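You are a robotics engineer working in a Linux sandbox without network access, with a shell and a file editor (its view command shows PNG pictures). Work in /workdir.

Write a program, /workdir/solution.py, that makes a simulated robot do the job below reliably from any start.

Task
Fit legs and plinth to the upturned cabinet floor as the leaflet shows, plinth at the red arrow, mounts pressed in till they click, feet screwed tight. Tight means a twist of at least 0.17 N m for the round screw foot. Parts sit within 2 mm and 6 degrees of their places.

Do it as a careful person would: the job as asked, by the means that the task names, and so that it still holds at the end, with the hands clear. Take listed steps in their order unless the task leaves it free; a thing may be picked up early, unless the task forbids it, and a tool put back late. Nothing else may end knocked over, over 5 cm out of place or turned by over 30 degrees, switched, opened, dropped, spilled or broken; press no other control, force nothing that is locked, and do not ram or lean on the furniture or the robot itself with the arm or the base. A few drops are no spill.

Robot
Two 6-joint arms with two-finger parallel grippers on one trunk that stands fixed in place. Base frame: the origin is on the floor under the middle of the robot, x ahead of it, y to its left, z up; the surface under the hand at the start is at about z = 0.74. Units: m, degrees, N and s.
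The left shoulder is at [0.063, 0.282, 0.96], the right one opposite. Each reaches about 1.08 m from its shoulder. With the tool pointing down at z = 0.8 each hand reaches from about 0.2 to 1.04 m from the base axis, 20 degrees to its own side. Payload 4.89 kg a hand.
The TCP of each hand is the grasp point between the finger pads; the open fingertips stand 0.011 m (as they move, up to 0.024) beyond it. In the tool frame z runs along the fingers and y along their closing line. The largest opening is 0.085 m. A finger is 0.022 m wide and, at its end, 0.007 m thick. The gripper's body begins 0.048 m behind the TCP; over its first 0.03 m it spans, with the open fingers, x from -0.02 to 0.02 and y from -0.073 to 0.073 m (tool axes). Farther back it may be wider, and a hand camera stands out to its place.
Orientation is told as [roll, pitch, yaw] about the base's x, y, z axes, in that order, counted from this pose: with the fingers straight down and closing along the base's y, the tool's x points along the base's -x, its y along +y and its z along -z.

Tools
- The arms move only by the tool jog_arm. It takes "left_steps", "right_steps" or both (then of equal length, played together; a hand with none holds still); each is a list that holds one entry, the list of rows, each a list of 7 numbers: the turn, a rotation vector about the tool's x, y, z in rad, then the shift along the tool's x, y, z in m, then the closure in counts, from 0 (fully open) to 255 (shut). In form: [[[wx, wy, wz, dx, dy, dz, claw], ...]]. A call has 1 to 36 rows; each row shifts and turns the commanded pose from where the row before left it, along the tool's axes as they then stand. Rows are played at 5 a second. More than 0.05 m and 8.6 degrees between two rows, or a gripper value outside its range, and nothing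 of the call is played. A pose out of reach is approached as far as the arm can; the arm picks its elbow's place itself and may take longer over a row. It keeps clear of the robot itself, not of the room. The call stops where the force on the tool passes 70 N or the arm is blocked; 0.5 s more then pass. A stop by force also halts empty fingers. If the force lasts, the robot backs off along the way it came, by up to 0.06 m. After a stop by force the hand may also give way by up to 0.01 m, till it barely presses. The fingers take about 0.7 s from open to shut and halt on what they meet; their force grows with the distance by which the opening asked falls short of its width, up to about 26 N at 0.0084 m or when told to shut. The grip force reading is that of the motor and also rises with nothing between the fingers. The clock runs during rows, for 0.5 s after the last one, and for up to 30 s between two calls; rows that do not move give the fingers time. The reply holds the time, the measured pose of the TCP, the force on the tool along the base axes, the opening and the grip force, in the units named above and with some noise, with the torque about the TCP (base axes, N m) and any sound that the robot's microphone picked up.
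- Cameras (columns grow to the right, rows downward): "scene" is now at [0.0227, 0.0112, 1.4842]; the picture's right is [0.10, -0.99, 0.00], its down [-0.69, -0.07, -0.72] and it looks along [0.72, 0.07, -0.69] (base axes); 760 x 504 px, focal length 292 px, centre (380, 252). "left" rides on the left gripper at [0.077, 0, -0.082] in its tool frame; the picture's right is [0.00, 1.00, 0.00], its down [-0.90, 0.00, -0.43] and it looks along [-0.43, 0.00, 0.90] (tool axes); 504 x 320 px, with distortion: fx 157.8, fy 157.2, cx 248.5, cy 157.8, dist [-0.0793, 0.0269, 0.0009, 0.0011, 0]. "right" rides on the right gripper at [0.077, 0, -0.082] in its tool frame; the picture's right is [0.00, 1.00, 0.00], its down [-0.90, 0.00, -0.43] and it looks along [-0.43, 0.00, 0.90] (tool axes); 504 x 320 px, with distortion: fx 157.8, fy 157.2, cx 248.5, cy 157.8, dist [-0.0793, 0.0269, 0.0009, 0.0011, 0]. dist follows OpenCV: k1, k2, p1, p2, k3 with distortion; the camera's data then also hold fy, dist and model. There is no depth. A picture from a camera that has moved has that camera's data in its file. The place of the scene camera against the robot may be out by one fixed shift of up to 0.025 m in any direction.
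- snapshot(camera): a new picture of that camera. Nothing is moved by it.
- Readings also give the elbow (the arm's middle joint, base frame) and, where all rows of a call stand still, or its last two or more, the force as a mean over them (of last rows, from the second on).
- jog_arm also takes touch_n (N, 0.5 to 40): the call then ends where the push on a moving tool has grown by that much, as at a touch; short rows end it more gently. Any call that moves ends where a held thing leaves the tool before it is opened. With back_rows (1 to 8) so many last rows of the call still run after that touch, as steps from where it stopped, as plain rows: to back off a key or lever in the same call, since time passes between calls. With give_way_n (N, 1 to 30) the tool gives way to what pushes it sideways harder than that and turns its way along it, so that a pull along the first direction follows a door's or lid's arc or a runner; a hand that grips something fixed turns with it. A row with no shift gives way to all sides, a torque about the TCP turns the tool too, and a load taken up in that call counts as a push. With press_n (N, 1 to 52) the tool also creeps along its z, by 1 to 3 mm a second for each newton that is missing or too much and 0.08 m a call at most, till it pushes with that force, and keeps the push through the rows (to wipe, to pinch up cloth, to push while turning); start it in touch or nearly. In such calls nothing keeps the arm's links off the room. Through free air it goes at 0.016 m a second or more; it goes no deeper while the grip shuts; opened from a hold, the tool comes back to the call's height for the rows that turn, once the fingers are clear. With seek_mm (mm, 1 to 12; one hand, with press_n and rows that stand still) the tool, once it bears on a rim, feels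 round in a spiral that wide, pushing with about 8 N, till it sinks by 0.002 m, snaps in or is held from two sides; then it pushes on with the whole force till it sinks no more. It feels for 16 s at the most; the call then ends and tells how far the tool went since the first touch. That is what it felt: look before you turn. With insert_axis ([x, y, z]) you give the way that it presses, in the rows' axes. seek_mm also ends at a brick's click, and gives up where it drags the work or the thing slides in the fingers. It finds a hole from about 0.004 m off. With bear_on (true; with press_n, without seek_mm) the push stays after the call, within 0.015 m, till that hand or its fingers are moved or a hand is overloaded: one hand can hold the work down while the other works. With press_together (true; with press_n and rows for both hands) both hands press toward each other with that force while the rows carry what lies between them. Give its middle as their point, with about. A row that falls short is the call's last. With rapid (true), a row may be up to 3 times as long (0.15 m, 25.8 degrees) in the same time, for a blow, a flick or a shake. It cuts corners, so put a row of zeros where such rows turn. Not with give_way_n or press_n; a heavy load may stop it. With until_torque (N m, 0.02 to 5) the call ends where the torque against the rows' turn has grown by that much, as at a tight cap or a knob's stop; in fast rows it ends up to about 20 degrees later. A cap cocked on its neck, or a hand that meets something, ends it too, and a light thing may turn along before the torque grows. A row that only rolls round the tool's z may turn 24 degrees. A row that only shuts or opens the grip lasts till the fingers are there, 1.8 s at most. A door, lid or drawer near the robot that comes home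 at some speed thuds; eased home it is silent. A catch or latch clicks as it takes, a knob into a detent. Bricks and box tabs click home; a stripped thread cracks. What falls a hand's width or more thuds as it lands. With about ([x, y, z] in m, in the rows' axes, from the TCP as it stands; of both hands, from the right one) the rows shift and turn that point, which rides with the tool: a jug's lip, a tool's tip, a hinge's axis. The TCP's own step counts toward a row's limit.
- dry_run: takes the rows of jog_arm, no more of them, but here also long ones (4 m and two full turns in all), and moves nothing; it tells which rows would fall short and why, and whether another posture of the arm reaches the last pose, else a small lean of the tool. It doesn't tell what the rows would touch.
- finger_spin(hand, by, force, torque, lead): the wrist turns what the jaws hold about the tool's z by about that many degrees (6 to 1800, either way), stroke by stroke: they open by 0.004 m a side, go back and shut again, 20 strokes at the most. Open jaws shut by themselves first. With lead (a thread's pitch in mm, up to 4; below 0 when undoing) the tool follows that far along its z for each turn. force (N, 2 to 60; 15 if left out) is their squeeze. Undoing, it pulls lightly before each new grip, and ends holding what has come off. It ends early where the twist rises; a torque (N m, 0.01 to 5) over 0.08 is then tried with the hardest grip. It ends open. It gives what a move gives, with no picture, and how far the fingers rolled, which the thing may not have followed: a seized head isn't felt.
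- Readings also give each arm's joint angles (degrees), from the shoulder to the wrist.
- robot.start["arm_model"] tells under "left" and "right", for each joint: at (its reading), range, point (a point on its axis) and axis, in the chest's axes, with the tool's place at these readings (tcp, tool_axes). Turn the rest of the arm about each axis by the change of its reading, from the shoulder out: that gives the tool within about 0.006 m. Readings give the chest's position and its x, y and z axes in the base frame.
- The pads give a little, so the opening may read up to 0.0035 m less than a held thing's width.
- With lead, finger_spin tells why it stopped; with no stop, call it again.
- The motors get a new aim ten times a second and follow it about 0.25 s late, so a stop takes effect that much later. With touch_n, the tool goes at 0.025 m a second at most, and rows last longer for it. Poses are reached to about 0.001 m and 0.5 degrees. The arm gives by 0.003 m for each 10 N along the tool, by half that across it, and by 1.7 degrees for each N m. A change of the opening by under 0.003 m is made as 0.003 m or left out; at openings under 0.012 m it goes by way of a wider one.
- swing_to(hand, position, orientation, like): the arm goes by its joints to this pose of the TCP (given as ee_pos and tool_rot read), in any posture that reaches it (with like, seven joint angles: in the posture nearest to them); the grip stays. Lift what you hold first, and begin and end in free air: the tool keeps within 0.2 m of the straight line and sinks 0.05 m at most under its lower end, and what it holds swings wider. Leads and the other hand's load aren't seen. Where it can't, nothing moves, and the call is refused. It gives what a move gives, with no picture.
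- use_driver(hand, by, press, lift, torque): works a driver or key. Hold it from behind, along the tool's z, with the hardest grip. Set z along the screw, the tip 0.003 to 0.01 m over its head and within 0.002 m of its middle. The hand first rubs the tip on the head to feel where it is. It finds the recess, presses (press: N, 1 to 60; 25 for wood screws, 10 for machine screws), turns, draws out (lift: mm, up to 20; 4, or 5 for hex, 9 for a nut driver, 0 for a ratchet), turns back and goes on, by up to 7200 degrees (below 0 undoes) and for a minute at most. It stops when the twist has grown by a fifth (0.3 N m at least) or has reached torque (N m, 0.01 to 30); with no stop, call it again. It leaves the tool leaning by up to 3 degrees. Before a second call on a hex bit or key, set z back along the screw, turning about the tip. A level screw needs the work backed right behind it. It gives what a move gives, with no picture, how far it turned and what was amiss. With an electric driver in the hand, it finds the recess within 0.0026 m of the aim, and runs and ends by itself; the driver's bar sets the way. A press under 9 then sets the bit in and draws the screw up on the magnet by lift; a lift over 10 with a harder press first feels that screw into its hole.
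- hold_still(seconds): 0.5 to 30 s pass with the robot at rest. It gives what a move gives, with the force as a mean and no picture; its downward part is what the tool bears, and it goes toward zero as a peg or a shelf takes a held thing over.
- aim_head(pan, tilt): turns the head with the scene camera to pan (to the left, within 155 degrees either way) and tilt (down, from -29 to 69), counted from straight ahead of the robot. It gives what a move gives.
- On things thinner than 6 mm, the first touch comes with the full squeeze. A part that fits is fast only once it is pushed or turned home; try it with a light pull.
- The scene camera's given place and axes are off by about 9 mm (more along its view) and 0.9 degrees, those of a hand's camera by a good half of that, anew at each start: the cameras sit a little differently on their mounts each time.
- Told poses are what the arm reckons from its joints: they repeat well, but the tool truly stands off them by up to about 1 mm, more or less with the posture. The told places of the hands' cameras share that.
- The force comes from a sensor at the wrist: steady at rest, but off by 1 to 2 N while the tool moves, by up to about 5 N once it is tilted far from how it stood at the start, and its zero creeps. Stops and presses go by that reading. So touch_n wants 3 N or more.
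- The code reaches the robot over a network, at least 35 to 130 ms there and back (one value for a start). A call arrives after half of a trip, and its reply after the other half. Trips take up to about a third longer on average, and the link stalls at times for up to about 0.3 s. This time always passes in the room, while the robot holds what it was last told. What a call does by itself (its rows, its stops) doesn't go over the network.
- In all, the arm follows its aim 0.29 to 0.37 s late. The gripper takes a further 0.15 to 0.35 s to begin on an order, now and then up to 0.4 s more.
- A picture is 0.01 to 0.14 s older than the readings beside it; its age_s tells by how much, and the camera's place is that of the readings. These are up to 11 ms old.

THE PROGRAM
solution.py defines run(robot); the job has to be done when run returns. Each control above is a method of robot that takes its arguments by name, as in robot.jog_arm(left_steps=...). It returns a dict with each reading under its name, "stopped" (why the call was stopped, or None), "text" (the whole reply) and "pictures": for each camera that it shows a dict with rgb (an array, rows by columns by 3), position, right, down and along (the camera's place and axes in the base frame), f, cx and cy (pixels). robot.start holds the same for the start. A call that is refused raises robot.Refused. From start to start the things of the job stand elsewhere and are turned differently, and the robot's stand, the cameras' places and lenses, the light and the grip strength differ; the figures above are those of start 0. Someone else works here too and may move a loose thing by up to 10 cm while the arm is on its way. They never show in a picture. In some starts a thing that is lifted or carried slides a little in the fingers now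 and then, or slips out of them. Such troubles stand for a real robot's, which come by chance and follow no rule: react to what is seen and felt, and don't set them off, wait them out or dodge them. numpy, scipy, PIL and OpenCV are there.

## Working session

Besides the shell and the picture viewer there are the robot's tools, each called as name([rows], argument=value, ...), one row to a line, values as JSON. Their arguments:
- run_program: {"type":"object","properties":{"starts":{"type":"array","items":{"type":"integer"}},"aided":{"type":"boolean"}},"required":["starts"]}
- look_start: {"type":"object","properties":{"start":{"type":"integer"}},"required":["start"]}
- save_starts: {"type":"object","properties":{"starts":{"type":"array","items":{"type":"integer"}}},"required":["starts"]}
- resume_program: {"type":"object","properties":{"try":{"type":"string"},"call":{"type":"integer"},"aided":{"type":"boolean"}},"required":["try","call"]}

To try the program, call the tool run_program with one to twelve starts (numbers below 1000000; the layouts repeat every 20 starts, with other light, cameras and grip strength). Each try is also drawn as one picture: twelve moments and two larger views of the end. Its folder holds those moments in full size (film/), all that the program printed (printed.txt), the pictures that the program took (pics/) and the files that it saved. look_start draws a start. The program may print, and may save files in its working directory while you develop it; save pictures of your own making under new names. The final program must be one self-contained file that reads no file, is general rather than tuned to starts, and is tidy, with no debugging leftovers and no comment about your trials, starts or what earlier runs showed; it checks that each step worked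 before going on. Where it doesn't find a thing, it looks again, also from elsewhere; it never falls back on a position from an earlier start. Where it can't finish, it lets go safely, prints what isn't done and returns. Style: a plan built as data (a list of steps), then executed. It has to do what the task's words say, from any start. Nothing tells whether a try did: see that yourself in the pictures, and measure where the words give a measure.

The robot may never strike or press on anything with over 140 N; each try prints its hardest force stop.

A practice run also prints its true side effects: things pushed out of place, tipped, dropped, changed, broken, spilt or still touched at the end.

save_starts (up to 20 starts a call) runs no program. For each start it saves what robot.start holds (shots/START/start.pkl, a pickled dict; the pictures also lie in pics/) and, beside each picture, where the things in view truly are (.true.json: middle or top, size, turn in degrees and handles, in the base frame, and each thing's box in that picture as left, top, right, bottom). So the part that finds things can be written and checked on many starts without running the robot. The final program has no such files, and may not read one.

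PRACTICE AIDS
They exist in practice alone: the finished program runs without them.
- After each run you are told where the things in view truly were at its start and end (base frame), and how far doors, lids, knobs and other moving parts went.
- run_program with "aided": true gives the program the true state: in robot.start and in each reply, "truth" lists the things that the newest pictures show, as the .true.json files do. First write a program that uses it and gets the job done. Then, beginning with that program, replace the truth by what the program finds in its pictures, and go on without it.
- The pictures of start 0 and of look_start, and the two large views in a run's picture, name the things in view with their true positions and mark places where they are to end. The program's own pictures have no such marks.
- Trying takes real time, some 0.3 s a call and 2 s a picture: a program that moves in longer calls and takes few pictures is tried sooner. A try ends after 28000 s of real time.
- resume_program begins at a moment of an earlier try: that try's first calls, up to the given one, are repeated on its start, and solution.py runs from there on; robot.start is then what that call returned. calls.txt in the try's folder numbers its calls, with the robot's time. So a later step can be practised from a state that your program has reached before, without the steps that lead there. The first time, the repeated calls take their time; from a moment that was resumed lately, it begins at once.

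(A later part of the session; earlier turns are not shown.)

run_program(starts=[200,201,202,203,204,205,206,207,208,219])

```text
start 200: the program ran to its end; ended at 2347 s after 1346 calls; force stops 0; side effects: none; picture: runs/024_start200/film.png
truly, at the start (base frame, m): upturned cabinet floor middle [0.816, 0.081, 0.75], turned -5.0 degrees; square black leg middle [0.825, 0.294, 0.79], turned -90.0 degrees; square black leg middle [0.83, -0.121, 0.79], turned -91.0 degrees; square black leg middle [0.881, 0.519, 0.789], turned 179.0 degrees; square black leg middle [0.886, -0.142, 0.789], turned 10.0 degrees; orange plinth catch middle [0.725, 0.3, 0.757], turned -90.0 degrees; orange plinth catch middle [0.729, -0.149, 0.757], turned -91.0 degrees; green plinth middle [0.931, -0.242, 0.798], turned -91.0 degrees; silver plinth vent middle [0.923, 0.35, 0.774], turned -90.0 degrees; grey leg mount middle [0.67, 0.521, 0.758], turned -106.0 degrees; grey leg mount middle [0.727, 0.398, 0.768], turned -90.0 degrees; grey leg mount middle [0.659, -0.25, 0.763], turned -107.0 degrees; grey leg mount middle [0.77, -0.388, 0.763], turned 123.0 degrees; round screw foot middle [0.803, 0.451, 0.767], turned -50.0 degrees; round screw foot middle [0.829, 0.366, 0.767], turned 141.0 degrees; round screw foot middle [0.863, -0.267, 0.767], turned 134.0 degrees
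truly, at the end (base frame, m): upturned cabinet floor middle [0.815, 0.077, 0.75], turned -7.0 degrees; square black leg middle [0.904, -0.011, 0.808], turned -97.0 degrees; square black leg middle [0.728, 0.18, 0.808], turned -97.0 degrees; square black leg middle [0.923, 0.158, 0.808], turned 173.0 degrees; square black leg middle [0.709, 0.011, 0.808], turned -7.0 degrees; orange plinth catch middle [0.903, -0.021, 0.818], turned -7.0 degrees; orange plinth catch middle [0.708, 0.001, 0.818], turned -6.0 degrees; green plinth middle [0.801, -0.044, 0.809], turned -6.0 degrees; silver plinth vent middle [0.801, -0.048, 0.833], turned 174.0 degrees; grey leg mount middle [0.728, 0.18, 0.768], turned -6.0 degrees; grey leg mount middle [0.923, 0.157, 0.768], turned -7.0 degrees; grey leg mount middle [0.709, 0.011, 0.768], turned 173.0 degrees; grey leg mount middle [0.904, -0.011, 0.768], turned 173.0 degrees; round screw foot middle [0.728, 0.18, 0.843], turned 30.0 degrees; round screw foot middle [0.923, 0.158, 0.843], turned -83.0 degrees; round screw foot middle [0.904, -0.011, 0.843], turned -169.0 degrees
mount fitted
mount fitted
mount fitted
mount fitted
leg fitted
leg fitted
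leg fitted
leg fitted
catch fitted
catch fitted
foot fitted
foot fitted
foot fitted
foot fitted
setback: the arm did not get to its place
plinth fitted
vent fitted

start 201: the program ran to its end; ended at 2180 s after 1248 calls; force stops 1, the hardest at 70 N; side effects: none; picture: runs/024_start201/film.png
truly, at the start (base frame, m): upturned cabinet floor middle [0.707, 0.076, 0.75], turned -91.0 degrees; square black leg middle [0.724, 0.3, 0.789], turned 85.0 degrees; square black leg middle [0.717, -0.126, 0.789], turned -161.0 degrees; square black leg middle [0.907, 0.399, 0.757], turned -169.0 degrees; square black leg middle [0.669, -0.184, 0.79], turned -90.0 degrees; orange plinth catch middle [0.512, 0.293, 0.753], turned -98.0 degrees; orange plinth catch middle [0.57, -0.145, 0.757], turned -90.0 degrees; green plinth middle [0.825, -0.251, 0.789], turned 87.0 degrees; silver plinth vent middle [0.773, 0.35, 0.774], turned -90.0 degrees; grey leg mount middle [0.607, 0.537, 0.762], turned 105.0 degrees; grey leg mount middle [0.515, 0.375, 0.763], turned 176.0 degrees; grey leg mount middle [0.581, -0.219, 0.768], turned -56.0 degrees; grey leg mount middle [0.503, -0.332, 0.763], turned -100.0 degrees; round screw foot middle [0.704, 0.541, 0.758], turned 69.0 degrees; round screw foot middle [0.675, 0.458, 0.767], turned -74.0 degrees; round screw foot middle [0.669, -0.262, 0.768], turned -90.0 degrees
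truly, at the end (base frame, m): upturned cabinet floor middle [0.707, 0.076, 0.75], turned -91.0 degrees; square black leg middle [0.802, 0.172, 0.808], turned 87.0 degrees; square black leg middle [0.632, 0.176, 0.808], turned 179.0 degrees; square black leg middle [0.797, -0.024, 0.808], turned -3.0 degrees; square black leg middle [0.627, -0.02, 0.808], turned -91.0 degrees; orange plinth catch middle [0.622, 0.177, 0.818], turned -92.0 degrees; orange plinth catch middle [0.617, -0.019, 0.818], turned -92.0 degrees; green plinth middle [0.586, 0.08, 0.809], turned -91.0 degrees; silver plinth vent middle [0.582, 0.079, 0.833], turned -91.0 degrees; grey leg mount middle [0.802, 0.172, 0.768], turned 89.0 degrees; grey leg mount middle [0.632, 0.176, 0.768], turned 89.0 degrees; grey leg mount middle [0.627, -0.02, 0.768], turned -91.0 degrees; grey leg mount middle [0.797, -0.024, 0.768], turned 89.0 degrees; round screw foot middle [0.632, 0.176, 0.843], turned -159.0 degrees; round screw foot middle [0.802, 0.172, 0.843], turned 150.0 degrees; round screw foot middle [0.797, -0.024, 0.843], turned 85.0 degrees
mount fitted
mount fitted
mount fitted
mount fitted
leg fitted
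leg fitted
leg fitted
leg fitted
catch fitted
catch fitted
foot fitted
foot fitted
foot fitted
foot fitted
plinth fitted
vent fitted

start 202: the program ran to its end; ended at 2487 s after 1472 calls; force stops 0; side effects: none; picture: runs/024_start202/film.png
truly, at the start (base frame, m): upturned cabinet floor middle [0.747, -0.013, 0.75], turned 177.0 degrees; square black leg middle [0.775, 0.194, 0.79], turned -90.0 degrees; square black leg middle [0.77, -0.224, 0.79], turned -93.0 degrees; square black leg middle [0.872, 0.359, 0.79], turned 106.0 degrees; square black leg middle [0.766, -0.292, 0.79], turned -93.0 degrees; orange plinth catch middle [0.64, 0.218, 0.757], turned 8.0 degrees; orange plinth catch middle [0.668, -0.249, 0.757], turned -93.0 degrees; green plinth middle [0.936, -0.362, 0.796], turned -36.0 degrees; silver plinth vent middle [0.921, 0.475, 0.751], turned 163.0 degrees; grey leg mount middle [0.608, 0.375, 0.763], turned -90.0 degrees; grey leg mount middle [0.714, 0.305, 0.768], turned -7.0 degrees; grey leg mount middle [0.664, -0.349, 0.768], turned -93.0 degrees; grey leg mount middle [0.659, -0.442, 0.768], turned -93.0 degrees; round screw foot middle [0.745, 0.445, 0.758], turned -25.0 degrees; round screw foot middle [0.861, 0.264, 0.767], turned -31.0 degrees; round screw foot middle [0.761, -0.37, 0.768], turned -93.0 degrees
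truly, at the end (base frame, m): upturned cabinet floor middle [0.747, -0.013, 0.75], turned 177.0 degrees; square black leg middle [0.849, 0.058, 0.808], turned -94.0 degrees; square black leg middle [0.839, -0.111, 0.808], turned -93.0 degrees; square black leg middle [0.644, -0.099, 0.808], turned 85.0 degrees; square black leg middle [0.654, 0.07, 0.808], turned -4.0 degrees; orange plinth catch middle [0.85, 0.068, 0.818], turned 176.0 degrees; orange plinth catch middle [0.654, 0.08, 0.818], turned 176.0 degrees; green plinth middle [0.754, 0.108, 0.809], turned 177.0 degrees; silver plinth vent middle [0.754, 0.112, 0.833], turned -3.0 degrees; grey leg mount middle [0.654, 0.07, 0.768], turned 176.0 degrees; grey leg mount middle [0.85, 0.059, 0.768], turned -4.0 degrees; grey leg mount middle [0.839, -0.111, 0.768], turned -3.0 degrees; grey leg mount middle [0.644, -0.099, 0.768], turned -3.0 degrees; round screw foot middle [0.654, 0.07, 0.843], turned 159.0 degrees; round screw foot middle [0.849, 0.058, 0.843], turned -173.0 degrees; round screw foot middle [0.644, -0.099, 0.843], turned 107.0 degrees
mount fitted
mount fitted
mount fitted
mount fitted
leg fitted
leg fitted
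setback: the leg slipped out of the fingers
leg fitted
leg fitted
setback: the catch slipped out of the fingers
catch fitted
catch fitted
foot fitted
foot fitted
foot fitted
setback: the foot slipped out of the fingers
foot fitted
plinth fitted
vent fitted

start 203: the program ran to its end; ended at 5929 s after 3454 calls; force stops 0; side effects: none; picture: runs/024_start203/film.png
truly, at the start (base frame, m): upturned cabinet floor middle [0.876, -0.03, 0.75], turned -89.0 degrees; square black leg middle [0.872, 0.191, 0.79], turned -85.0 degrees; square black leg middle [0.866, -0.217, 0.79], turned -91.0 degrees; square black leg middle [1.069, 0.418, 0.757], turned 2.0 degrees; square black leg middle [0.902, -0.273, 0.79], turned 63.0 degrees; orange plinth catch middle [0.737, 0.198, 0.757], turned 166.0 degrees; orange plinth catch middle [0.766, -0.245, 0.757], turned -91.0 degrees; green plinth middle [0.966, -0.34, 0.798], turned -91.0 degrees; silver plinth vent middle [1.001, 0.276, 0.774], turned 31.0 degrees; grey leg mount middle [0.758, 0.377, 0.768], turned -85.0 degrees; grey leg mount middle [0.766, 0.286, 0.768], turned -85.0 degrees; grey leg mount middle [0.813, -0.327, 0.767], turned -90.0 degrees; grey leg mount middle [0.702, -0.46, 0.763], turned 89.0 degrees; round screw foot middle [0.84, 0.41, 0.767], turned -86.0 degrees; round screw foot middle [0.858, 0.262, 0.767], turned 57.0 degrees; round screw foot middle [0.898, -0.383, 0.767], turned 56.0 degrees
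truly, at the end (base frame, m): upturned cabinet floor middle [0.879, -0.037, 0.75], turned -92.0 degrees; square black leg middle [0.974, 0.058, 0.808], turned -94.0 degrees; square black leg middle [0.844, -0.386, 0.771], turned 23.0 degrees; square black leg middle [0.968, -0.138, 0.808], turned 178.0 degrees; square black leg middle [0.799, -0.132, 0.807], turned 88.0 degrees; orange plinth catch middle [0.845, -0.342, 0.776], turned 11.0 degrees; orange plinth catch middle [0.789, -0.132, 0.818], turned -92.0 degrees; green plinth middle [0.981, -0.336, 0.798], turned -91.0 degrees; silver plinth vent middle [1.001, 0.277, 0.774], turned 31.0 degrees; grey leg mount middle [0.805, 0.063, 0.769], turned -92.0 degrees; grey leg mount middle [0.798, -0.133, 0.767], turned -92.0 degrees; grey leg mount middle [0.968, -0.138, 0.768], turned -92.0 degrees; grey leg mount middle [0.974, 0.058, 0.768], turned 88.0 degrees; round screw foot middle [0.834, -0.339, 0.774], turned -163.0 degrees; round screw foot middle [0.974, 0.058, 0.843], turned 123.0 degrees; round screw foot middle [0.968, -0.138, 0.843], turned 138.0 degrees
mount fitted
mount fitted
setback: the mount slipped out of the fingers
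mount fitted
setback: the mount slipped out of the fingers
mount fitted
leg fitted
leg fitted
leg fitted
setback: the leg slipped out of the fingers
setback: the fingers did not get round the part
setback: the fingers did not get round the part
leg fitted
catch fitted
catch fitted
foot fitted
setback: the foot does not go in
setback: the fingers did not get round the part
setback: the foot has to be taken another way
setback: the foot does not go in
setback: the foot does not go in
setback: the foot slipped out of the fingers
foot fitted
setback: the foot does not go in
setback: the foot does not go in
setback: the foot does not go in
foot fitted
setback: the fingers did not get round the part
setback: the fingers did not get round the part
setback: the fingers did not get round the part
setback: the fingers did not get round the part
setback: the fingers did not get round the part
setback: the fingers did not get round the part
setback: the fingers did not get round the part
setback: the fingers did not get round the part
setback: the fingers did not get round the part
setback: the fingers did not get round the part
setback: the fingers did not get round the part
setback: the fingers did not get round the part
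setback: the fingers did not get round the part
setback: the foot is no longer where it was
stopped: too many setbacks; not fitted: 1 x foot, 1 x plinth, 1 x vent

start 204: the program ran to its end; ended at 2252 s after 1350 calls; force stops 0; side effects: none; picture: runs/024_start204/film.png
truly, at the start (base frame, m): upturned cabinet floor middle [0.748, -0.025, 0.75], turned -95.0 degrees; square black leg middle [0.725, 0.194, 0.79], turned -90.0 degrees; square black leg middle [0.715, -0.224, 0.79], turned -90.0 degrees; square black leg middle [0.946, 0.414, 0.757], turned 110.0 degrees; square black leg middle [0.715, -0.292, 0.79], turned -90.0 degrees; orange plinth catch middle [0.581, 0.204, 0.756], turned -84.0 degrees; orange plinth catch middle [0.615, -0.253, 0.757], turned -90.0 degrees; green plinth middle [0.817, -0.344, 0.798], turned -90.0 degrees; silver plinth vent middle [0.88, 0.314, 0.772], turned 157.0 degrees; grey leg mount middle [0.674, 0.367, 0.767], turned -89.0 degrees; grey leg mount middle [0.571, 0.278, 0.763], turned 127.0 degrees; grey leg mount middle [0.605, -0.305, 0.767], turned 12.0 degrees; grey leg mount middle [0.652, -0.457, 0.768], turned 24.0 degrees; round screw foot middle [0.772, 0.397, 0.767], turned 172.0 degrees; round screw foot middle [0.754, 0.287, 0.767], turned 146.0 degrees; round screw foot middle [0.714, -0.37, 0.768], turned -90.0 degrees
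truly, at the end (base frame, m): upturned cabinet floor middle [0.748, -0.025, 0.75], turned -95.0 degrees; square black leg middle [0.847, 0.065, 0.808], turned -95.0 degrees; square black leg middle [0.662, -0.117, 0.808], turned -95.0 degrees; square black leg middle [0.678, 0.078, 0.808], turned 85.0 degrees; square black leg middle [0.832, -0.13, 0.808], turned -96.0 degrees; orange plinth catch middle [0.669, 0.079, 0.818], turned -95.0 degrees; orange plinth catch middle [0.653, -0.116, 0.818], turned -95.0 degrees; green plinth middle [0.628, -0.016, 0.809], turned -95.0 degrees; silver plinth vent middle [0.623, -0.016, 0.833], turned -95.0 degrees; grey leg mount middle [0.847, 0.065, 0.768], turned -95.0 degrees; grey leg mount middle [0.678, 0.079, 0.768], turned -95.0 degrees; grey leg mount middle [0.832, -0.13, 0.768], turned 85.0 degrees; grey leg mount middle [0.662, -0.117, 0.768], turned 85.0 degrees; round screw foot middle [0.678, 0.078, 0.843], turned -29.0 degrees; round screw foot middle [0.847, 0.065, 0.843], turned -48.0 degrees; round screw foot middle [0.832, -0.13, 0.843], turned 96.0 degrees
mount fitted
mount fitted
mount fitted
setback: the mount is caught in something
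mount fitted
leg fitted
leg fitted
leg fitted
leg fitted
catch fitted
catch fitted
foot fitted
foot fitted
foot fitted
foot fitted
plinth fitted
vent fitted

start 205: the program ran to its end; ended at 2041 s after 1225 calls; force stops 0; side effects: none; picture: runs/024_start205/film.png
truly, at the start (base frame, m): upturned cabinet floor middle [0.734, 0.028, 0.75], turned -89.0 degrees; square black leg middle [0.682, 0.272, 0.789], turned 148.0 degrees; square black leg middle [0.721, -0.168, 0.79], turned -89.0 degrees; square black leg middle [0.934, 0.497, 0.757], turned 176.0 degrees; square black leg middle [0.759, -0.233, 0.79], turned -68.0 degrees; orange plinth catch middle [0.602, 0.277, 0.757], turned -71.0 degrees; orange plinth catch middle [0.621, -0.199, 0.757], turned -89.0 degrees; green plinth middle [0.825, -0.287, 0.798], turned -89.0 degrees; silver plinth vent middle [0.876, 0.353, 0.772], turned -42.0 degrees; grey leg mount middle [0.586, 0.482, 0.763], turned 72.0 degrees; grey leg mount middle [0.582, 0.371, 0.763], turned 162.0 degrees; grey leg mount middle [0.624, -0.299, 0.768], turned -89.0 degrees; grey leg mount middle [0.625, -0.393, 0.768], turned -89.0 degrees; round screw foot middle [0.682, 0.46, 0.767], turned 149.0 degrees; round screw foot middle [0.761, 0.241, 0.767], turned -150.0 degrees; round screw foot middle [0.693, -0.252, 0.767], turned 175.0 degrees
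truly, at the end (base frame, m): upturned cabinet floor middle [0.734, 0.028, 0.75], turned -89.0 degrees; square black leg middle [0.824, 0.127, 0.808], turned 179.0 degrees; square black leg middle [0.828, -0.068, 0.808], turned -89.0 degrees; square black leg middle [0.654, 0.124, 0.808], turned 2.0 degrees; square black leg middle [0.658, -0.072, 0.808], turned -88.0 degrees; orange plinth catch middle [0.644, 0.124, 0.818], turned -87.0 degrees; orange plinth catch middle [0.648, -0.073, 0.818], turned -87.0 degrees; green plinth middle [0.613, 0.024, 0.809], turned -89.0 degrees; silver plinth vent middle [0.608, 0.025, 0.833], turned -89.0 degrees; grey leg mount middle [0.654, 0.124, 0.768], turned 91.0 degrees; grey leg mount middle [0.824, 0.127, 0.768], turned 91.0 degrees; grey leg mount middle [0.828, -0.069, 0.768], turned -89.0 degrees; grey leg mount middle [0.658, -0.072, 0.768], turned -88.0 degrees; round screw foot middle [0.658, -0.072, 0.843], turned -54.0 degrees; round screw foot middle [0.824, 0.127, 0.843], turned 21.0 degrees; round screw foot middle [0.828, -0.068, 0.843], turned -62.0 degrees
mount fitted
mount fitted
mount fitted
mount fitted
leg fitted
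leg fitted
leg fitted
leg fitted
catch fitted
catch fitted
foot fitted
setback: the fingers did not get round the part
foot fitted
foot fitted
foot fitted
plinth fitted
vent fitted

start 206: the program ran to its end; ended at 2024 s after 1146 calls; force stops 0; side effects: none; picture: runs/024_start206/film.png
truly, at the start (base frame, m): upturned cabinet floor middle [0.735, 0.13, 0.75], turned -90.0 degrees; square black leg middle [0.725, 0.344, 0.79], turned -90.0 degrees; square black leg middle [0.725, -0.066, 0.79], turned -177.0 degrees; square black leg middle [0.822, 0.496, 0.789], turned 151.0 degrees; square black leg middle [0.694, -0.13, 0.79], turned -87.0 degrees; orange plinth catch middle [0.625, 0.35, 0.757], turned -90.0 degrees; orange plinth catch middle [0.593, -0.097, 0.757], turned -87.0 degrees; green plinth middle [0.799, -0.176, 0.798], turned -87.0 degrees; silver plinth vent middle [0.871, 0.401, 0.773], turned 38.0 degrees; grey leg mount middle [0.599, 0.604, 0.758], turned -176.0 degrees; grey leg mount middle [0.573, 0.448, 0.763], turned -179.0 degrees; grey leg mount middle [0.6, -0.197, 0.768], turned -87.0 degrees; grey leg mount middle [0.605, -0.291, 0.768], turned -87.0 degrees; round screw foot middle [0.725, 0.538, 0.768], turned -90.0 degrees; round screw foot middle [0.697, 0.44, 0.767], turned -4.0 degrees; round screw foot middle [0.698, -0.208, 0.768], turned -87.0 degrees
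truly, at the end (base frame, m): upturned cabinet floor middle [0.734, 0.129, 0.75], turned -90.0 degrees; square black leg middle [0.655, 0.032, 0.808], turned -91.0 degrees; square black leg middle [0.657, 0.227, 0.808], turned 179.0 degrees; square black leg middle [0.826, 0.227, 0.808], turned 178.0 degrees; square black leg middle [0.825, 0.031, 0.808], turned -92.0 degrees; orange plinth catch middle [0.645, 0.032, 0.818], turned -90.0 degrees; orange plinth catch middle [0.646, 0.228, 0.818], turned -90.0 degrees; green plinth middle [0.612, 0.131, 0.809], turned -90.0 degrees; silver plinth vent middle [0.608, 0.131, 0.833], turned 90.0 degrees; grey leg mount middle [0.655, 0.032, 0.768], turned -90.0 degrees; grey leg mount middle [0.826, 0.227, 0.768], turned -90.0 degrees; grey leg mount middle [0.656, 0.228, 0.768], turned -91.0 degrees; grey leg mount middle [0.825, 0.031, 0.768], turned -90.0 degrees; round screw foot middle [0.655, 0.032, 0.843], turned 43.0 degrees; round screw foot middle [0.826, 0.227, 0.843], turned 160.0 degrees; round screw foot middle [0.825, 0.031, 0.843], turned 96.0 degrees
mount fitted
mount fitted
mount fitted
mount fitted
leg fitted
leg fitted
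leg fitted
leg fitted
catch fitted
catch fitted
foot fitted
foot fitted
foot fitted
foot fitted
plinth fitted
vent fitted

start 207: the program ran to its end; ended at 2091 s after 1217 calls; force stops 0; side effects: none; picture: runs/024_start207/film.png
truly, at the start (base frame, m): upturned cabinet floor middle [0.735, -0.02, 0.75], turned -90.0 degrees; square black leg middle [0.68, 0.215, 0.789], turned -71.0 degrees; square black leg middle [0.735, -0.213, 0.79], turned -94.0 degrees; square black leg middle [0.775, 0.321, 0.789], turned 14.0 degrees; square black leg middle [0.731, -0.281, 0.79], turned -94.0 degrees; orange plinth catch middle [0.572, 0.211, 0.754], turned -69.0 degrees; orange plinth catch middle [0.606, -0.289, 0.757], turned 81.0 degrees; green plinth middle [0.83, -0.339, 0.798], turned -94.0 degrees; silver plinth vent middle [0.895, 0.299, 0.751], turned -95.0 degrees; grey leg mount middle [0.572, 0.416, 0.762], turned 53.0 degrees; grey leg mount middle [0.569, 0.302, 0.763], turned -156.0 degrees; grey leg mount middle [0.63, -0.356, 0.768], turned 94.0 degrees; grey leg mount middle [0.647, -0.456, 0.767], turned -116.0 degrees; round screw foot middle [0.694, 0.419, 0.767], turned -72.0 degrees; round screw foot middle [0.695, 0.323, 0.767], turned 25.0 degrees; round screw foot middle [0.726, -0.358, 0.768], turned -94.0 degrees
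truly, at the end (base frame, m): upturned cabinet floor middle [0.735, -0.02, 0.75], turned -90.0 degrees; square black leg middle [0.657, -0.118, 0.808], turned -90.0 degrees; square black leg middle [0.657, 0.078, 0.808], turned -90.0 degrees; square black leg middle [0.827, 0.078, 0.808], turned -1.0 degrees; square black leg middle [0.827, -0.118, 0.808], turned -92.0 degrees; orange plinth catch middle [0.648, 0.078, 0.818], turned -90.0 degrees; orange plinth catch middle [0.647, -0.118, 0.818], turned -90.0 degrees; green plinth middle [0.613, -0.02, 0.809], turned -90.0 degrees; silver plinth vent middle [0.609, -0.02, 0.833], turned 90.0 degrees; grey leg mount middle [0.657, -0.118, 0.768], turned 90.0 degrees; grey leg mount middle [0.827, 0.078, 0.768], turned -90.0 degrees; grey leg mount middle [0.657, 0.078, 0.768], turned 90.0 degrees; grey leg mount middle [0.827, -0.118, 0.768], turned -90.0 degrees; round screw foot middle [0.657, 0.078, 0.843], turned 117.0 degrees; round screw foot middle [0.827, 0.078, 0.843], turned -154.0 degrees; round screw foot middle [0.827, -0.118, 0.843], turned 96.0 degrees
mount fitted
mount fitted
mount fitted
mount fitted
leg fitted
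leg fitted
leg fitted
leg fitted
catch fitted
catch fitted
foot fitted
foot fitted
foot fitted
foot fitted
plinth fitted
vent fitted

start 208: the program ran to its end; ended at 2630 s after 1542 calls; force stops 0; side effects: none; picture: runs/024_start208/film.png
truly, at the start (base frame, m): upturned cabinet floor middle [0.788, -0.036, 0.75], turned -90.0 degrees; square black leg middle [0.775, 0.194, 0.79], turned -90.0 degrees; square black leg middle [0.767, -0.22, 0.79], turned -90.0 degrees; square black leg middle [1.014, 0.378, 0.757], turned -12.0 degrees; square black leg middle [0.767, -0.288, 0.79], turned -90.0 degrees; orange plinth catch middle [0.675, 0.2, 0.757], turned -90.0 degrees; orange plinth catch middle [0.667, -0.25, 0.757], turned -90.0 degrees; green plinth middle [0.869, -0.341, 0.798], turned -90.0 degrees; silver plinth vent middle [0.873, 0.25, 0.774], turned -90.0 degrees; grey leg mount middle [0.619, 0.384, 0.758], turned -85.0 degrees; grey leg mount middle [0.614, 0.282, 0.758], turned 1.0 degrees; grey leg mount middle [0.669, -0.35, 0.768], turned -90.0 degrees; grey leg mount middle [0.668, -0.444, 0.768], turned -90.0 degrees; round screw foot middle [0.753, 0.448, 0.758], turned 127.0 degrees; round screw foot middle [0.782, 0.35, 0.767], turned -78.0 degrees; round screw foot middle [0.807, -0.363, 0.767], turned -104.0 degrees
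truly, at the end (base frame, m): upturned cabinet floor middle [0.788, -0.034, 0.75], turned -91.0 degrees; square black leg middle [0.881, 0.063, 0.808], turned 178.0 degrees; square black leg middle [0.709, -0.131, 0.808], turned -91.0 degrees; square black leg middle [0.711, 0.065, 0.808], turned 178.0 degrees; square black leg middle [0.878, -0.133, 0.808], turned -93.0 degrees; orange plinth catch middle [0.701, 0.065, 0.818], turned -92.0 degrees; orange plinth catch middle [0.699, -0.13, 0.818], turned -91.0 degrees; green plinth middle [0.667, -0.032, 0.809], turned -91.0 degrees; silver plinth vent middle [0.662, -0.032, 0.833], turned -91.0 degrees; grey leg mount middle [0.708, -0.131, 0.768], turned -91.0 degrees; grey leg mount middle [0.881, 0.063, 0.768], turned 90.0 degrees; grey leg mount middle [0.711, 0.065, 0.768], turned -91.0 degrees; grey leg mount middle [0.878, -0.133, 0.768], turned -91.0 degrees; round screw foot middle [0.709, -0.131, 0.843], turned -60.0 degrees; round screw foot middle [0.881, 0.063, 0.843], turned 77.0 degrees; round screw foot middle [0.878, -0.133, 0.843], turned 79.0 degrees
mount fitted
mount fitted
mount fitted
mount fitted
leg fitted
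leg fitted
leg fitted
setback: the leg is no longer where it was
leg fitted
catch fitted
catch fitted
foot fitted
foot fitted
foot fitted
setback: no free way for the arm
setback: no free way for the arm
setback: no free way for the arm
setback: no free way for the arm
setback: no free way for the arm
setback: no free way for the arm
foot fitted
plinth fitted
vent fitted

start 219: the program ran to its end; ended at 3340 s after 1909 calls; force stops 0; side effects: none; picture: runs/024_start219/film.png
truly, at the start (base frame, m): upturned cabinet floor middle [0.881, 0.025, 0.75], turned -92.0 degrees; square black leg middle [0.875, 0.244, 0.79], turned -90.0 degrees; square black leg middle [0.875, -0.165, 0.79], turned -90.0 degrees; square black leg middle [0.938, 0.404, 0.789], turned -112.0 degrees; square black leg middle [0.923, -0.239, 0.789], turned 40.0 degrees; orange plinth catch middle [0.775, 0.25, 0.757], turned -90.0 degrees; orange plinth catch middle [0.775, -0.195, 0.757], turned -90.0 degrees; green plinth middle [0.977, -0.285, 0.798], turned -90.0 degrees; silver plinth vent middle [1.005, 0.296, 0.774], turned 154.0 degrees; grey leg mount middle [0.72, 0.488, 0.758], turned 31.0 degrees; grey leg mount middle [0.728, 0.332, 0.763], turned -109.0 degrees; grey leg mount middle [0.777, -0.295, 0.768], turned -90.0 degrees; grey leg mount middle [0.712, -0.399, 0.763], turned -88.0 degrees; round screw foot middle [1.078, 0.445, 0.758], turned -7.0 degrees; round screw foot middle [0.831, 0.477, 0.767], turned -69.0 degrees; round screw foot middle [0.847, -0.308, 0.767], turned 160.0 degrees
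truly, at the end (base frame, m): upturned cabinet floor middle [0.878, 0.021, 0.75], turned -93.0 degrees; square black leg middle [0.795, -0.073, 0.808], turned 177.0 degrees; square black leg middle [0.805, 0.123, 0.808], turned -93.0 degrees; square black leg middle [0.965, -0.081, 0.808], turned -93.0 degrees; square black leg middle [0.974, 0.115, 0.808], turned -3.0 degrees; orange plinth catch middle [0.795, 0.123, 0.818], turned -93.0 degrees; orange plinth catch middle [0.786, -0.073, 0.818], turned -93.0 degrees; green plinth middle [0.757, 0.026, 0.809], turned -93.0 degrees; silver plinth vent middle [0.752, 0.027, 0.833], turned -93.0 degrees; grey leg mount middle [0.805, 0.123, 0.768], turned 87.0 degrees; grey leg mount middle [0.974, 0.115, 0.768], turned 87.0 degrees; grey leg mount middle [0.965, -0.081, 0.768], turned -92.0 degrees; grey leg mount middle [0.795, -0.073, 0.768], turned 88.0 degrees; round screw foot middle [0.965, -0.081, 0.843], turned 175.0 degrees; round screw foot middle [0.974, 0.115, 0.843], turned -34.0 degrees; round screw foot middle [0.795, -0.073, 0.843], turned -6.0 degrees
mount fitted
setback: the mount has to be taken another way
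mount fitted
mount fitted
mount fitted
setback: the leg slipped out of the fingers
leg fitted
leg fitted
setback: the leg has to be taken another way
setback: the leg slipped out of the fingers
leg fitted
setback: the leg has to be taken another way
setback: the leg has to be taken another way
leg fitted
catch fitted
catch fitted
foot fitted
foot fitted
foot fitted
foot fitted
plinth fitted
vent fitted
```

```bash
cd /workdir; grep -n 'FIT\|!!' runs/024_start203/log.txt | cut -c1-120 | head -90
```

```text
3:  69   87.5  FIT mount 4 setbacks 0
15: 115  197.5  FIT mount 3 setbacks 0
28: 162  279.3  FIT mount 2 setbacks 0
36: 188  322.0          !! travel the mount slipped out of the fingers
41: 219  363.4  FIT mount 2 setbacks 1
55: 267  456.4  FIT mount 1 setbacks 0
65: 309  527.2          !! travel the mount slipped out of the fingers
70: 340  568.8  FIT mount 1 setbacks 1
85: 387  669.6  FIT leg 4 setbacks 0
97: 433  746.4  FIT leg 3 setbacks 0
109: 480  821.4  FIT leg 2 setbacks 0
121: 528  902.8  FIT leg 1 setbacks 0
128: 552  938.8        !! push the leg slipped out of the fingers
133: 581  976.2  FIT leg 1 setbacks 1
138: 599 1004.3        !! take the fingers did not get round the part
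143: 628 1041.8  FIT leg 1 setbacks 2
148: 648 1071.5        !! take the fingers did not get round the part
153: 681 1114.3  FIT leg 1 setbacks 3
169: 757 1239.8  FIT catch 2 setbacks 0
182: 807 1321.2  FIT catch 1 setbacks 0
202: 877 1431.1  FIT foot 4 setbacks 0
225: 988 1643.7  FIT foot 3 setbacks 0
240:1038 1764.3      !! insert the foot does not go in
247:1078 1847.8  FIT foot 3 setbacks 1
253:1107 1899.8          !! take the fingers did not get round the part
261:1150 1985.7  FIT foot 3 setbacks 2
270:1204 2096.7      !! carry the foot has to be taken another way
279:1335 2265.4  FIT foot 3 setbacks 3
291:1385 2367.4      !! insert the foot does not go in
294:1404 2396.0  FIT foot 3 setbacks 4
299:1429 2448.0      !! insert the foot does not go in
302:1448 2478.1  FIT foot 3 setbacks 5
305:1466 2515.2        !! travel the foot slipped out of the fingers
312:1514 2589.9  FIT foot 3 setbacks 6
347:1739 3012.5  FIT foot 2 setbacks 0
362:1814 3145.7      !! insert the foot does not go in
365:1834 3176.4  FIT foot 2 setbacks 1
370:1859 3227.9      !! insert the foot does not go in
373:1878 3257.0  FIT foot 2 setbacks 2
378:1903 3307.8      !! insert the foot does not go in
387:1954 3393.0  FIT foot 2 setbacks 3
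426:2151 3791.5  FIT foot 1 setbacks 0
432:2176 3830.4        !! take the fingers did not get round the part
437:2208 3873.5  FIT foot 1 setbacks 1
443:2226 3920.8        !! take the fingers did not get round the part
450:2345 4092.6  FIT foot 1 setbacks 2
456:2365 4139.7        !! take the fingers did not get round the part
461:2397 4185.2  FIT foot 1 setbacks 3
467:2415 4225.6        !! take the fingers did not get round the part
474:2530 4383.8  FIT foot 1 setbacks 4
480:2551 4430.3        !! take the fingers did not get round the part
485:2585 4475.8  FIT foot 1 setbacks 5
491:2603 4515.4        !! take the fingers did not get round the part
498:2706 4660.3  FIT foot 1 setbacks 6
504:2724 4720.2        !! take the fingers did not get round the part
511:2835 4872.4  FIT foot 1 setbacks 7
517:2853 4920.4        !! take the fingers did not get round the part
524:2968 5084.9  FIT foot 1 setbacks 8
530:2987 5146.2        !! take the fingers did not get round the part
535:3019 5190.0  FIT foot 1 setbacks 9
541:3037 5229.4        !! take the fingers did not get round the part
548:3147 5381.4  FIT foot 1 setbacks 10
554:3165 5438.3        !! take the fingers did not get round the part
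561:3267 5584.7  FIT foot 1 setbacks 11
567:3285 5642.0        !! take the fingers did not get round the part
574:3394 5793.9  FIT foot 1 setbacks 12
580:3410 5848.7        !! take the fingers did not get round the part
585:3442 5892.1  FIT foot 1 setbacks 13
589:3453 5924.6      !! fetch the foot is no longer where it was
```

View /workdir/runs/024_start203/film.png

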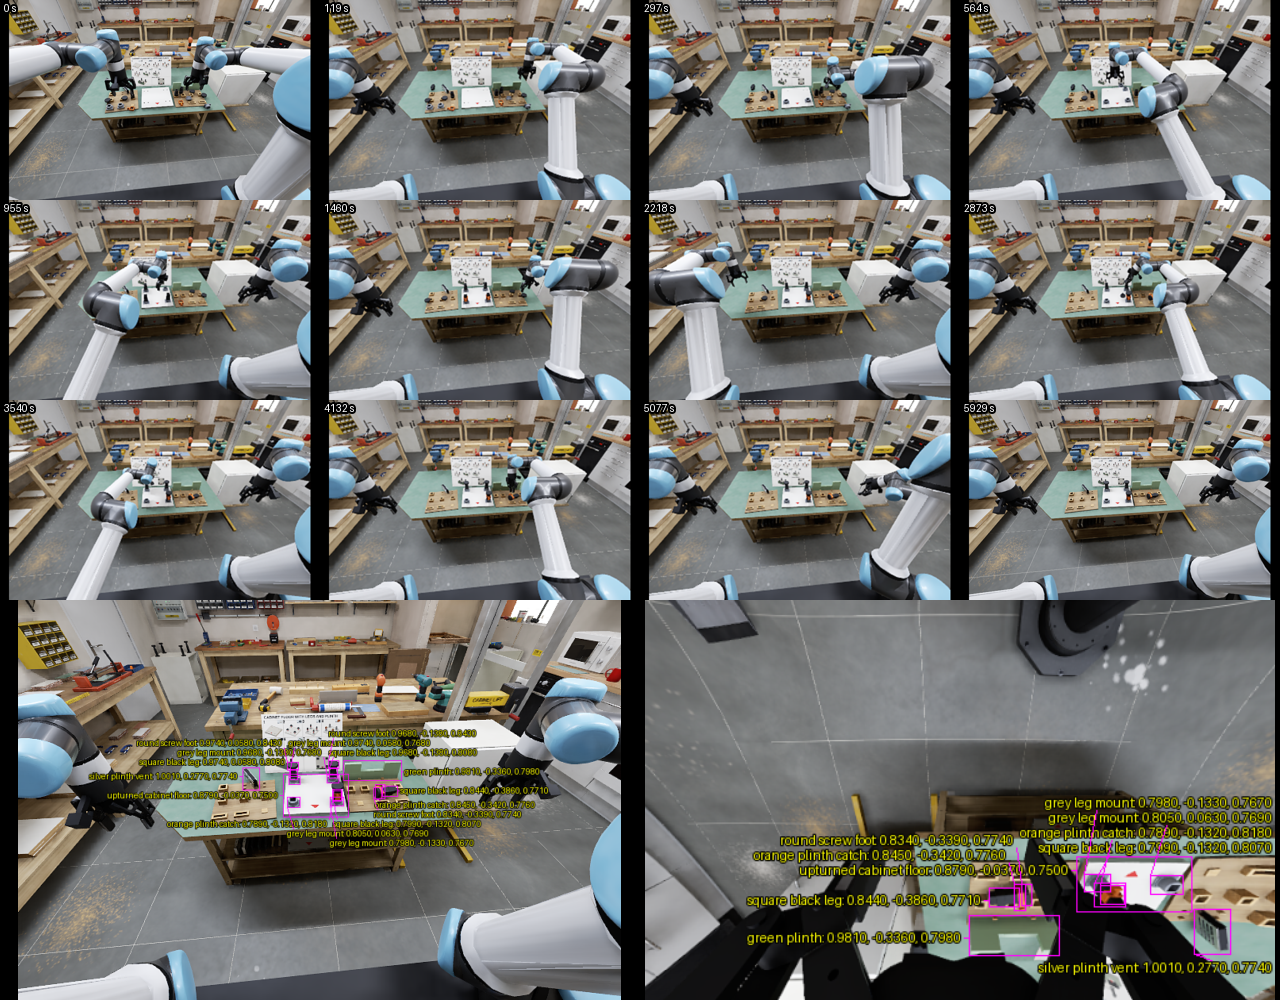

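```bash
cd /workdir; sed -n 182,310p runs/024_start203/log.txt | cut -c1-250
```

```text
 807 1321.2  FIT catch 1 setbacks 0
 807 1321.2      choose left [735.4 190.8 748.8] [ -0.3  -0.6 166.3] 0.56 (-98, -78, 49.6)
 818 1338.2      inspect 0.56 [734.7 192.5 749.8] [  0.3   0.6 165.9] moved 2.1 
 818 1338.2      grasp [ 0.   0.  25.8] [ 0.  0. 90.] tool [734.5 192.6 775.6] [   0.6   -0.3 -104.1] gap 50
 824 1348.4      take, last match 0.59 
 831 1358.5      took [-0.3 -0.5  0.3] [ 0.2  0.  -0.1] F [-2.1  0.3  1.2] T [-0.06 -0.31 -0.02] gap 38.8 want 38.6
 833 1362.2    load catch 0.60
 849 1388.0      gauge 0.66 [-1.6 -1.2 -1.8] [0.1 0.5 0. ] bias [ 0.3 -0.6 -0.7] gap 38.8 z 911 
 852 1391.7    seat 0.47 floor [-0.   0.3  0. ] -0.3 host [-0.8  0.   0. ] 0.4 tool left [794.8  69.2 921.8] [ 0.2 -0.6  0.8] 
 857 1399.0      push [ -0.   -0.  -50.7] 4 short 47.2 F [-2.4  0.3  1.7] T [-0.03 -0.34  0.01] gap 38.8 [-0.2 -0.1 40.6] [ 0.   0.  -0.3]
 858 1400.3      push [ 0.   0.  13.4] 14 short 0.0 F [-2.1  0.3 -0.1] T [-0.04 -0.29 -0.02] gap 38.8 [-0.2 -0.1 54. ] [ 0.   0.  -0.3]
 861 1404.4      push [ -0.   -0.  -50.9] 4 short 47.3 F [-2.4  0.3  1. ] T [-0.05 -0.37 -0.02] gap 38.8 [ 0.1  1.3 40.5] [0.  0.  0.2]
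 862 1405.7      push [ 0.   0.  13.5] 14 short 0.0 F [-2.2 -0.1  0.1] T [ 0.02 -0.33 -0.01] gap 38.8 [ 0.1  0.9 53.7] [0.  0.  0.2]
 867 1411.5      push [ -0.   -0.  -51.2] 4 short 47.6 F [-2.2  0.4  1.5] T [-0.06 -0.3  -0.01] gap 38.8 [-0.3 -0.8 40.5] [0.  0.  0.2]
 868 1412.9      push [ 0.   0.  13.5] 14 short 0.0 F [-2.4  0.3 -0.3] T [-0.05 -0.36 -0.02] gap 38.8 [ 0.1 -0.7 54.4] [0.  0.  0.2]
 871 1422.4      push [ -0.   -0.  -50.9] 4 short 9.4 F [-2.4 -0.1  1.7] T [-0.01 -0.33  0.01] gap 38.8 [2.7 0.6 2.6] [0.  0.  0.2]
 872 1424.1      push [ -0.   -0.  -12.2] 8 short 12.2 F [-2.1  0.   2.1] T [-0.01 -0.29  0.  ] gap 38.8 [2.7 0.6 2.6] [0.  0.  0.2]
 873 1425.7      push [ -0.   -0.  -12.2] 8 short 12.2 F [-2.2  0.3  1.9] T [-0.03 -0.33 -0.01] gap 38.8 [2.8 0.5 2.6] [0.  0.  0.2]
 873 1425.7    inserted
 877 1431.1    confirm 0.60 1 [-0.5 -0.4  0.5] [0.2 0.5 0.7] 
 877 1431.1  FIT foot 4 setbacks 0
 877 1431.1      choose right [ 831.4 -474.   773.4] [ 1.4 -1.1 -3.4] 0.68 (98, -78, 89.3)
 888 1452.7      inspect 0.54 [ 831.3 -474.1  774.4] [ 0.   0.1 -0. ] moved 1.1 
 888 1452.7      grasp [ 0.   0.  14.9] [  0.   0. -90.] tool [ 831.3 -474.1  789.4] [ 0.1  0.1 30. ] gap 62
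 894 1461.5      take, last match 0.53 
 898 1468.5      took [-0.5 -0.4  0.1] [ 0.1  0.  -0. ] F [0.1 1.4 0.6] T [-0.19  0.05 -0.01] gap 50.8 want 50.8
 900 1472.2    load foot 0.80
 915 1497.0      gauge 0.57 [0.2 0.3 1.1] [ 1.4 -4.   1.4] bias [-0.2 -0.8 -0.5] gap 50.8 z 915 
 918 1500.9    seat 0.39 floor [ 0.4 -0.4  0. ] 0.1 host [ 0.  -0.2  0. ] 0.1 tool right [ 797.5 -127.9  939. ] [   1.2    4.2 -178.2] 
 923 1510.7      push [ -0.  -0. -26.] 8 short 10.3 F [-0.4  1.2  1.4] T [-0.02  0.   -0.01] gap 50.8 [ 0.5  0.5 12.3] [ 0.1 -0.3 -0.1]
 923 1510.7    inserted
 927 1516.3    confirm 0.55 1 [-0.3  0.5 11.4] [ 1.3 -2.1 -0. ] 
 927 1516.3    SCREW
 931 1520.3      follow True 1 0.83 [-0.2 -0.2  0. ] [0. 0. 0.]
 931 1520.3      take, last match 0.83 
 937 1529.4      took [ 0.1 -0.  -0.2] [-0.1 -0.2 -0.2] F [-0.4  0.8  1.1] T [-0.11 -0.02 -0.01] gap 50.4 want 50.8
 938 1534.0      stroke right span 330 free 2050 turned 330 F0 [-0.4  0.8  1.1] F [-1.   0.3  4.4] T [-0.08  0.03  0.02] gap 50.4 twist 0.02 lean 0 
 942 1546.9      stroke right span 330 free 1720 turned 330 F0 [-0.3  1.4  0. ] F [-0.8  1.1  3. ] T [-0.1  -0.06  0.01] gap 50.4 twist 0.01 lean 0 
 946 1559.4      stroke right span 330 free 1390 turned 330 F0 [0.2 0.8 0.2] F [0.1 2.7 2.7] T [-0.09 -0.07  0.02] gap 51.2 twist 0.02 lean 0 
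 950 1572.3      stroke right span 330 free 1060 turned 330 F0 [-0.2  0.6  3.3] F [0.7 0.8 5.9] T [-0.13  0.08  0.02] gap 50.4 twist 0.02 lean 0 
 954 1585.1      stroke right span 330 free 730 turned 330 F0 [0.3 0.8 1.3] F [-0.9  1.9  3.7] T [-0.01 -0.15  0.02] gap 50.8 twist 0.02 lean 0 
 958 1597.6      stroke right span 330 free 400 turned 330 F0 [-0.9  1.   1. ] F [-0.7  0.6  4.6] T [-0.14  0.08  0.02] gap 51.2 twist 0.02 lean 0 
 984 1637.1      stroke right span 330 free 70 turned 184 F0 [-0.1  1.5  0.3] F [-0.3  0.5  0.8] T [-0.1   0.03  0.36] gap 50.4 twist 0.36 lean 0 0.02 0.19 0.22 0.23 0.25 0.27 0.28 0.29 0.28 0.28 0.36
 988 1643.7  FIT foot 3 setbacks 0
 988 1643.7      choose left [840.8 412.2 773.1] [-3.6  1.5  0.5] 0.62 (-98, -78, 89.3)
 997 1659.6      inspect 0.48 [841.  414.2 773.9] [-0.   0.1  0. ] moved 2.5 
 997 1659.6      grasp [ 0.   0.  14.9] [  0.   0. -90.] tool [841.  414.2 788.9] [ -0.1   0.  -50. ] gap 62
1002 1667.7      take, last match 0.59 
1008 1676.7      took [ 0.1 -0.  -0.5] [ 0.2 -0.2  0.2] F [-3.3  0.6  3.3] T [-0.16 -0.47  0.02] gap 50.4 want 50.8
1010 1680.4    load foot 1.50
1024 1703.7      gauge 0.59 [0.2 0.9 5.5] [ 1.  -2.2  4.7] bias [-0.1  1.  -0.5] gap 50.0 z 914 
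1028 1715.6    seat 0.37 floor [-0.4  0.4  0. ] 0.1 host [-0.   0.1  0. ] -0.9 tool left [796.1  69.9 942.2] [  1.3   2.1 155. ] 
1033 1724.4      push [ -0.   -0.  -25.5] 8 short 16.5 F [-4.4  0.   2.1] T [-0.04 -0.45  0.02] gap 50.0 [-0.3  0.9 19.1] [ 0.2  0.2 -0.1]
1034 1741.8      >> jog_arm {'press_n': 9, 'seek_mm': 5, 'insert_axis': [-0.04187565372919964, -0.020924049822978193, 0.9989037059515589]} ['the left tool went since the first touch: [0.0053, 0.001, 0.0006]', 'heard: pop']
1035 1743.6      push [ -0.   -0.  -18.4] 10 short 19.1 F [-5.6 -1.4  3.1] T [-0.14 -0.43  0.02] gap 50.0 [-6.2  2.7 20.1] [ 0.4 -0.1 -1.2]
1036 1760.8      >> jog_arm {'press_n': 9, 'seek_mm': 5, 'insert_axis': [-0.04013179253255973, -0.026155860030427427, 0.9988519961506769]} ['the left tool went since the first touch: [0.0024, 0.0046, 0.0004]']
1037 1762.7      push [ -0.   -0.  -18.7] 10 short 18.6 F [-4.9 -0.8  2.6] T [-0.18 -0.43  0.02] gap 50.4 [-9.9 -0.4 19.6] [ 1.6 -0.9 -1. ]
1038 1764.3      push [ 0.   0.  18.4] 14 short 0.0 F [-3.2  0.3 -0.8] T [-0.05 -0.48 -0.01] gap 50.4 [-10.1  -0.7  36.8] [ 1.4 -0.7 -1.1]
1038 1764.3      !! insert the foot does not go in
1038 1764.3  RECOVER
1060 1796.5    follow True 5 0.90 [0.2 0.  0. ] [ 0.  0. -0.]
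1060 1796.5    PRESS_MOUNTS
1064 1809.0      push [ -0.  -0. -50.] 38 short 30.3 F [-1.   0.7  3.5] T [-0.22  0.13 -0.01] gap 10.0 
1069 1821.1      push [ -0.  -0. -50.] 38 short 32.2 F [-1.2  1.6  3.5] T [-0.26  0.1  -0.08] gap 10.0 
1077 1846.8      push [ -0.  -0. -50.] 38 short 34.7 F [-0.3  2.7  4.3] T [-0.47  0.2  -0.19] gap 10.0 
1078 1847.8  FIT foot 3 setbacks 1
1082 1859.5          >> jog_arm {} ['heard: pop']
1096 1880.4      gauge 0.49 [  6.    0.4 -17.4] [-140.7    0.4  -93.1] bias [-0.9 -0.5 -0.1] gap 50.4 z 918 
1096 1880.4      HAND_OVER
1101 1892.1        take, last match 0.49 
1106 1898.6          push [  0.2  46.3 -29.6] 7 short 25.2 F [4.5 4.5 4.5] T [-0.66  0.09  0.15] gap 62.4 
1107 1899.8          !! take the fingers did not get round the part
1107 1899.8  RECOVER
1130 1932.6    follow True 5 0.74 [ 3.9 -6.3  0. ] [ 0.   0.  -2.3]
1130 1932.6    PRESS_MOUNTS
1133 1943.7      push [ -0.  -0. -50.] 38 short 30.0 F [-0.7  0.4  3.4] T [-0.09 -0.05  0.  ] gap 9.6 
1138 1956.1      push [ -0.  -0. -50.] 38 short 31.8 F [0.5 0.6 3. ] T [-0.16  0.07 -0.07] gap 9.6 
1149 1984.6        >> jog_arm {'touch_n': 38} ['heard: snap']
1149 1984.6      push [ -0.  -0. -50.] 38 short 34.9 F [1.9 3.3 4.6] T [-0.44  0.32 -0.16] gap 9.6 
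1150 1985.7  FIT foot 3 setbacks 2
1169 2020.7      gauge 0.41 [-0.1 -0.  -0.7] [-0.5  3.1  0.4] bias [ 0.1 -0.2 -0.3] gap 50.4 z 936 
1169 2020.7      HAND_OVER
1173 2032.8        take, last match 0.41 
1179 2042.6        took [ 0.3 -0.5 -0.3] [ 0.5 -0.2  0.5] F [-1.1  1.   4. ] T [-0.61  0.19  0.29] gap 50.4 want 50.8
1198 2075.4      gauge 0.47 [-11.6   0.3 -21.7] [179.3   0.6 179.3] bias [ 1.9 -1.6  0.1] gap 50.4 z 917 
1198 2075.4      HAND_OVER
1198 2075.4      PUT_DOWN
1202 2093.2        push [  -0.   -0. -130.] 5 short 15.8 F [-0.5  0.9  1.3] T [-0.12 -0.03 -0.01] gap 50.4 [125.9 364.2 -76.2] [-150.4    1.1 -153.9]
1204 2096.7      !! carry the foot has to be taken another way
1204 2096.7  RECOVER
1222 2119.4    follow True 5 0.90 [ 0.1 -0.1  0. ] [0. 0. 0.]
1222 2119.4    SEARCH
1235 2136.2      update missing [] new [('foot', 0.41, 811, -346, 774)] gone [] UNSEEN []
1235 2136.2    SEARCH
1254 2165.5      update missing [] new [] gone [] UNSEEN []
1254 2165.5    SURVEY
1335 2265.4      update missing [] new [] gone [] UNSEEN []
1335 2265.4  FIT foot 3 setbacks 3
1335 2265.4      choose left [858.4 263.4 772.8] [3.3 2.8 1.4] 0.61 (-98, -78, 89.3)
1345 2298.3      inspect 0.48 [858.3 264.7 773.2] [ 0.1  0.  -0. ] moved 1.1 
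1345 2298.3      grasp [ 0.   0.  14.9] [  0.   0. -90.] tool [858.3 264.6 788.1] [ 0.1 -0.1 70. ] gap 62
1352 2307.3      take, last match 0.54 
1358 2316.3      took [-0.4  0.  -0.4] [ 0.3 -0.5 -0. ] F [-3.7  0.3  1.7] T [-0.07 -0.53  0.  ] gap 50.4 want 50.8
1359 2318.9      push [ 0.  0. 40.] 15 short 0.0 F [-3.7  0.4  0.3] T [-0.06 -0.54 -0.02] gap 50.4 [-124.  -163.3  -36. ] [  1.   -0.1 159.3]
1360 2320.0    load foot 1.10
1375 2343.2      gauge 0.59 [1.8 1.  0.6] [-0.9 -3.5 -0.2] bias [-0.6  0.7 -0.6] gap 50.4 z 942 
1379 2355.0    seat 0.06 floor [-0.1  0.5  0. ] -0.1 host [0. 0. 0.] -0.0 tool left [801.5  67.2 936.5] [ -1.2   3.5 148. ] 
1384 2365.2      push [ -0.   -0.  -25.6] 8 short 0.0 F [-3.5  0.3  1.4] T [-0.06 -0.53  0.02] gap 50.4 [0.1 0.4 3.5] [ 0.4 -0.3 -0.1]
1385 2367.4      push [ 0.   0.  34.5] 14 short 0.0 F [-4.   0.7  0.5] T [-0.09 -0.6  -0.01] gap 50.4 [ 0.2  0.4 38.1] [ 0.4 -0.3 -0.1]
1385 2367.4      !! insert the foot does not go in
1385 2367.4  RECOVER
1404 2396.0    follow True 5 0.93 [ 0.2 -0.4  0. ] [0. 0. 0.]
1404 2396.0  FIT foot 3 setbacks 4
1419 2424.1      gauge 0.57 [ 0.9 -0.5  0.9] [ 1.5  1.7 -0.1] bias [-0.1  0.3 -0.6] gap 50.0 z 911 
1423 2435.4    seat 0.10 floor [-0.   0.2 -0. ] -0.1 host [0. 0. 0.] -0.0 tool left [802.8  67.3 939.3] [  0.4   1.5 148.1] 
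1428 2445.8      push [ -0.   -0.  -25.6] 8 short 0.0 F [-3.5  0.2  1.4] T [-0.03 -0.55  0.03] gap 50.0 [-0.6 -0.9  3.5] [-0.3  0.2  0.2]
1429 2448.0      push [ 0.   0.  34.5] 14 short 0.0 F [-3.9  0.3  1.1] T [-0.05 -0.58 -0.01] gap 50.0 [-1.3 -1.1 37.9] [-0.3  0.1  0.2]
1429 2448.0      !! insert the foot does not go in
1429 2448.0  RECOVER
1448 2478.1    follow True 5 0.93 [ 0.2 -0.1  0. ] [0.  0.  0.1]
1448 2478.1  FIT foot 3 setbacks 5
1464 2507.1      gauge 0.54 [-1.7 -0.2  4.2] [1.9 1.4 5.1] bias [-0.4  0.2 -0.9] gap 50.0 z 916 
1465 2513.0        >> jog_arm {} ['heard: thud', 'stopped in row 26 (left hand): the held thing left the tool; the commanded pose is now the measured one']
1466 2515.2        !! travel the foot slipped out of the fingers
1466 2515.2  RECOVER
1484 2537.5    follow True 5 0.89 [-0.1  0.  -0. ] [ 0.   0.  -0.1]
1484 2537.5    SEARCH
1500 2562.2      update missing [] new [('foot', 0.73, 871, -89, 779)] gone [] UNSEEN []
1500 2562.2    SEARCH
```

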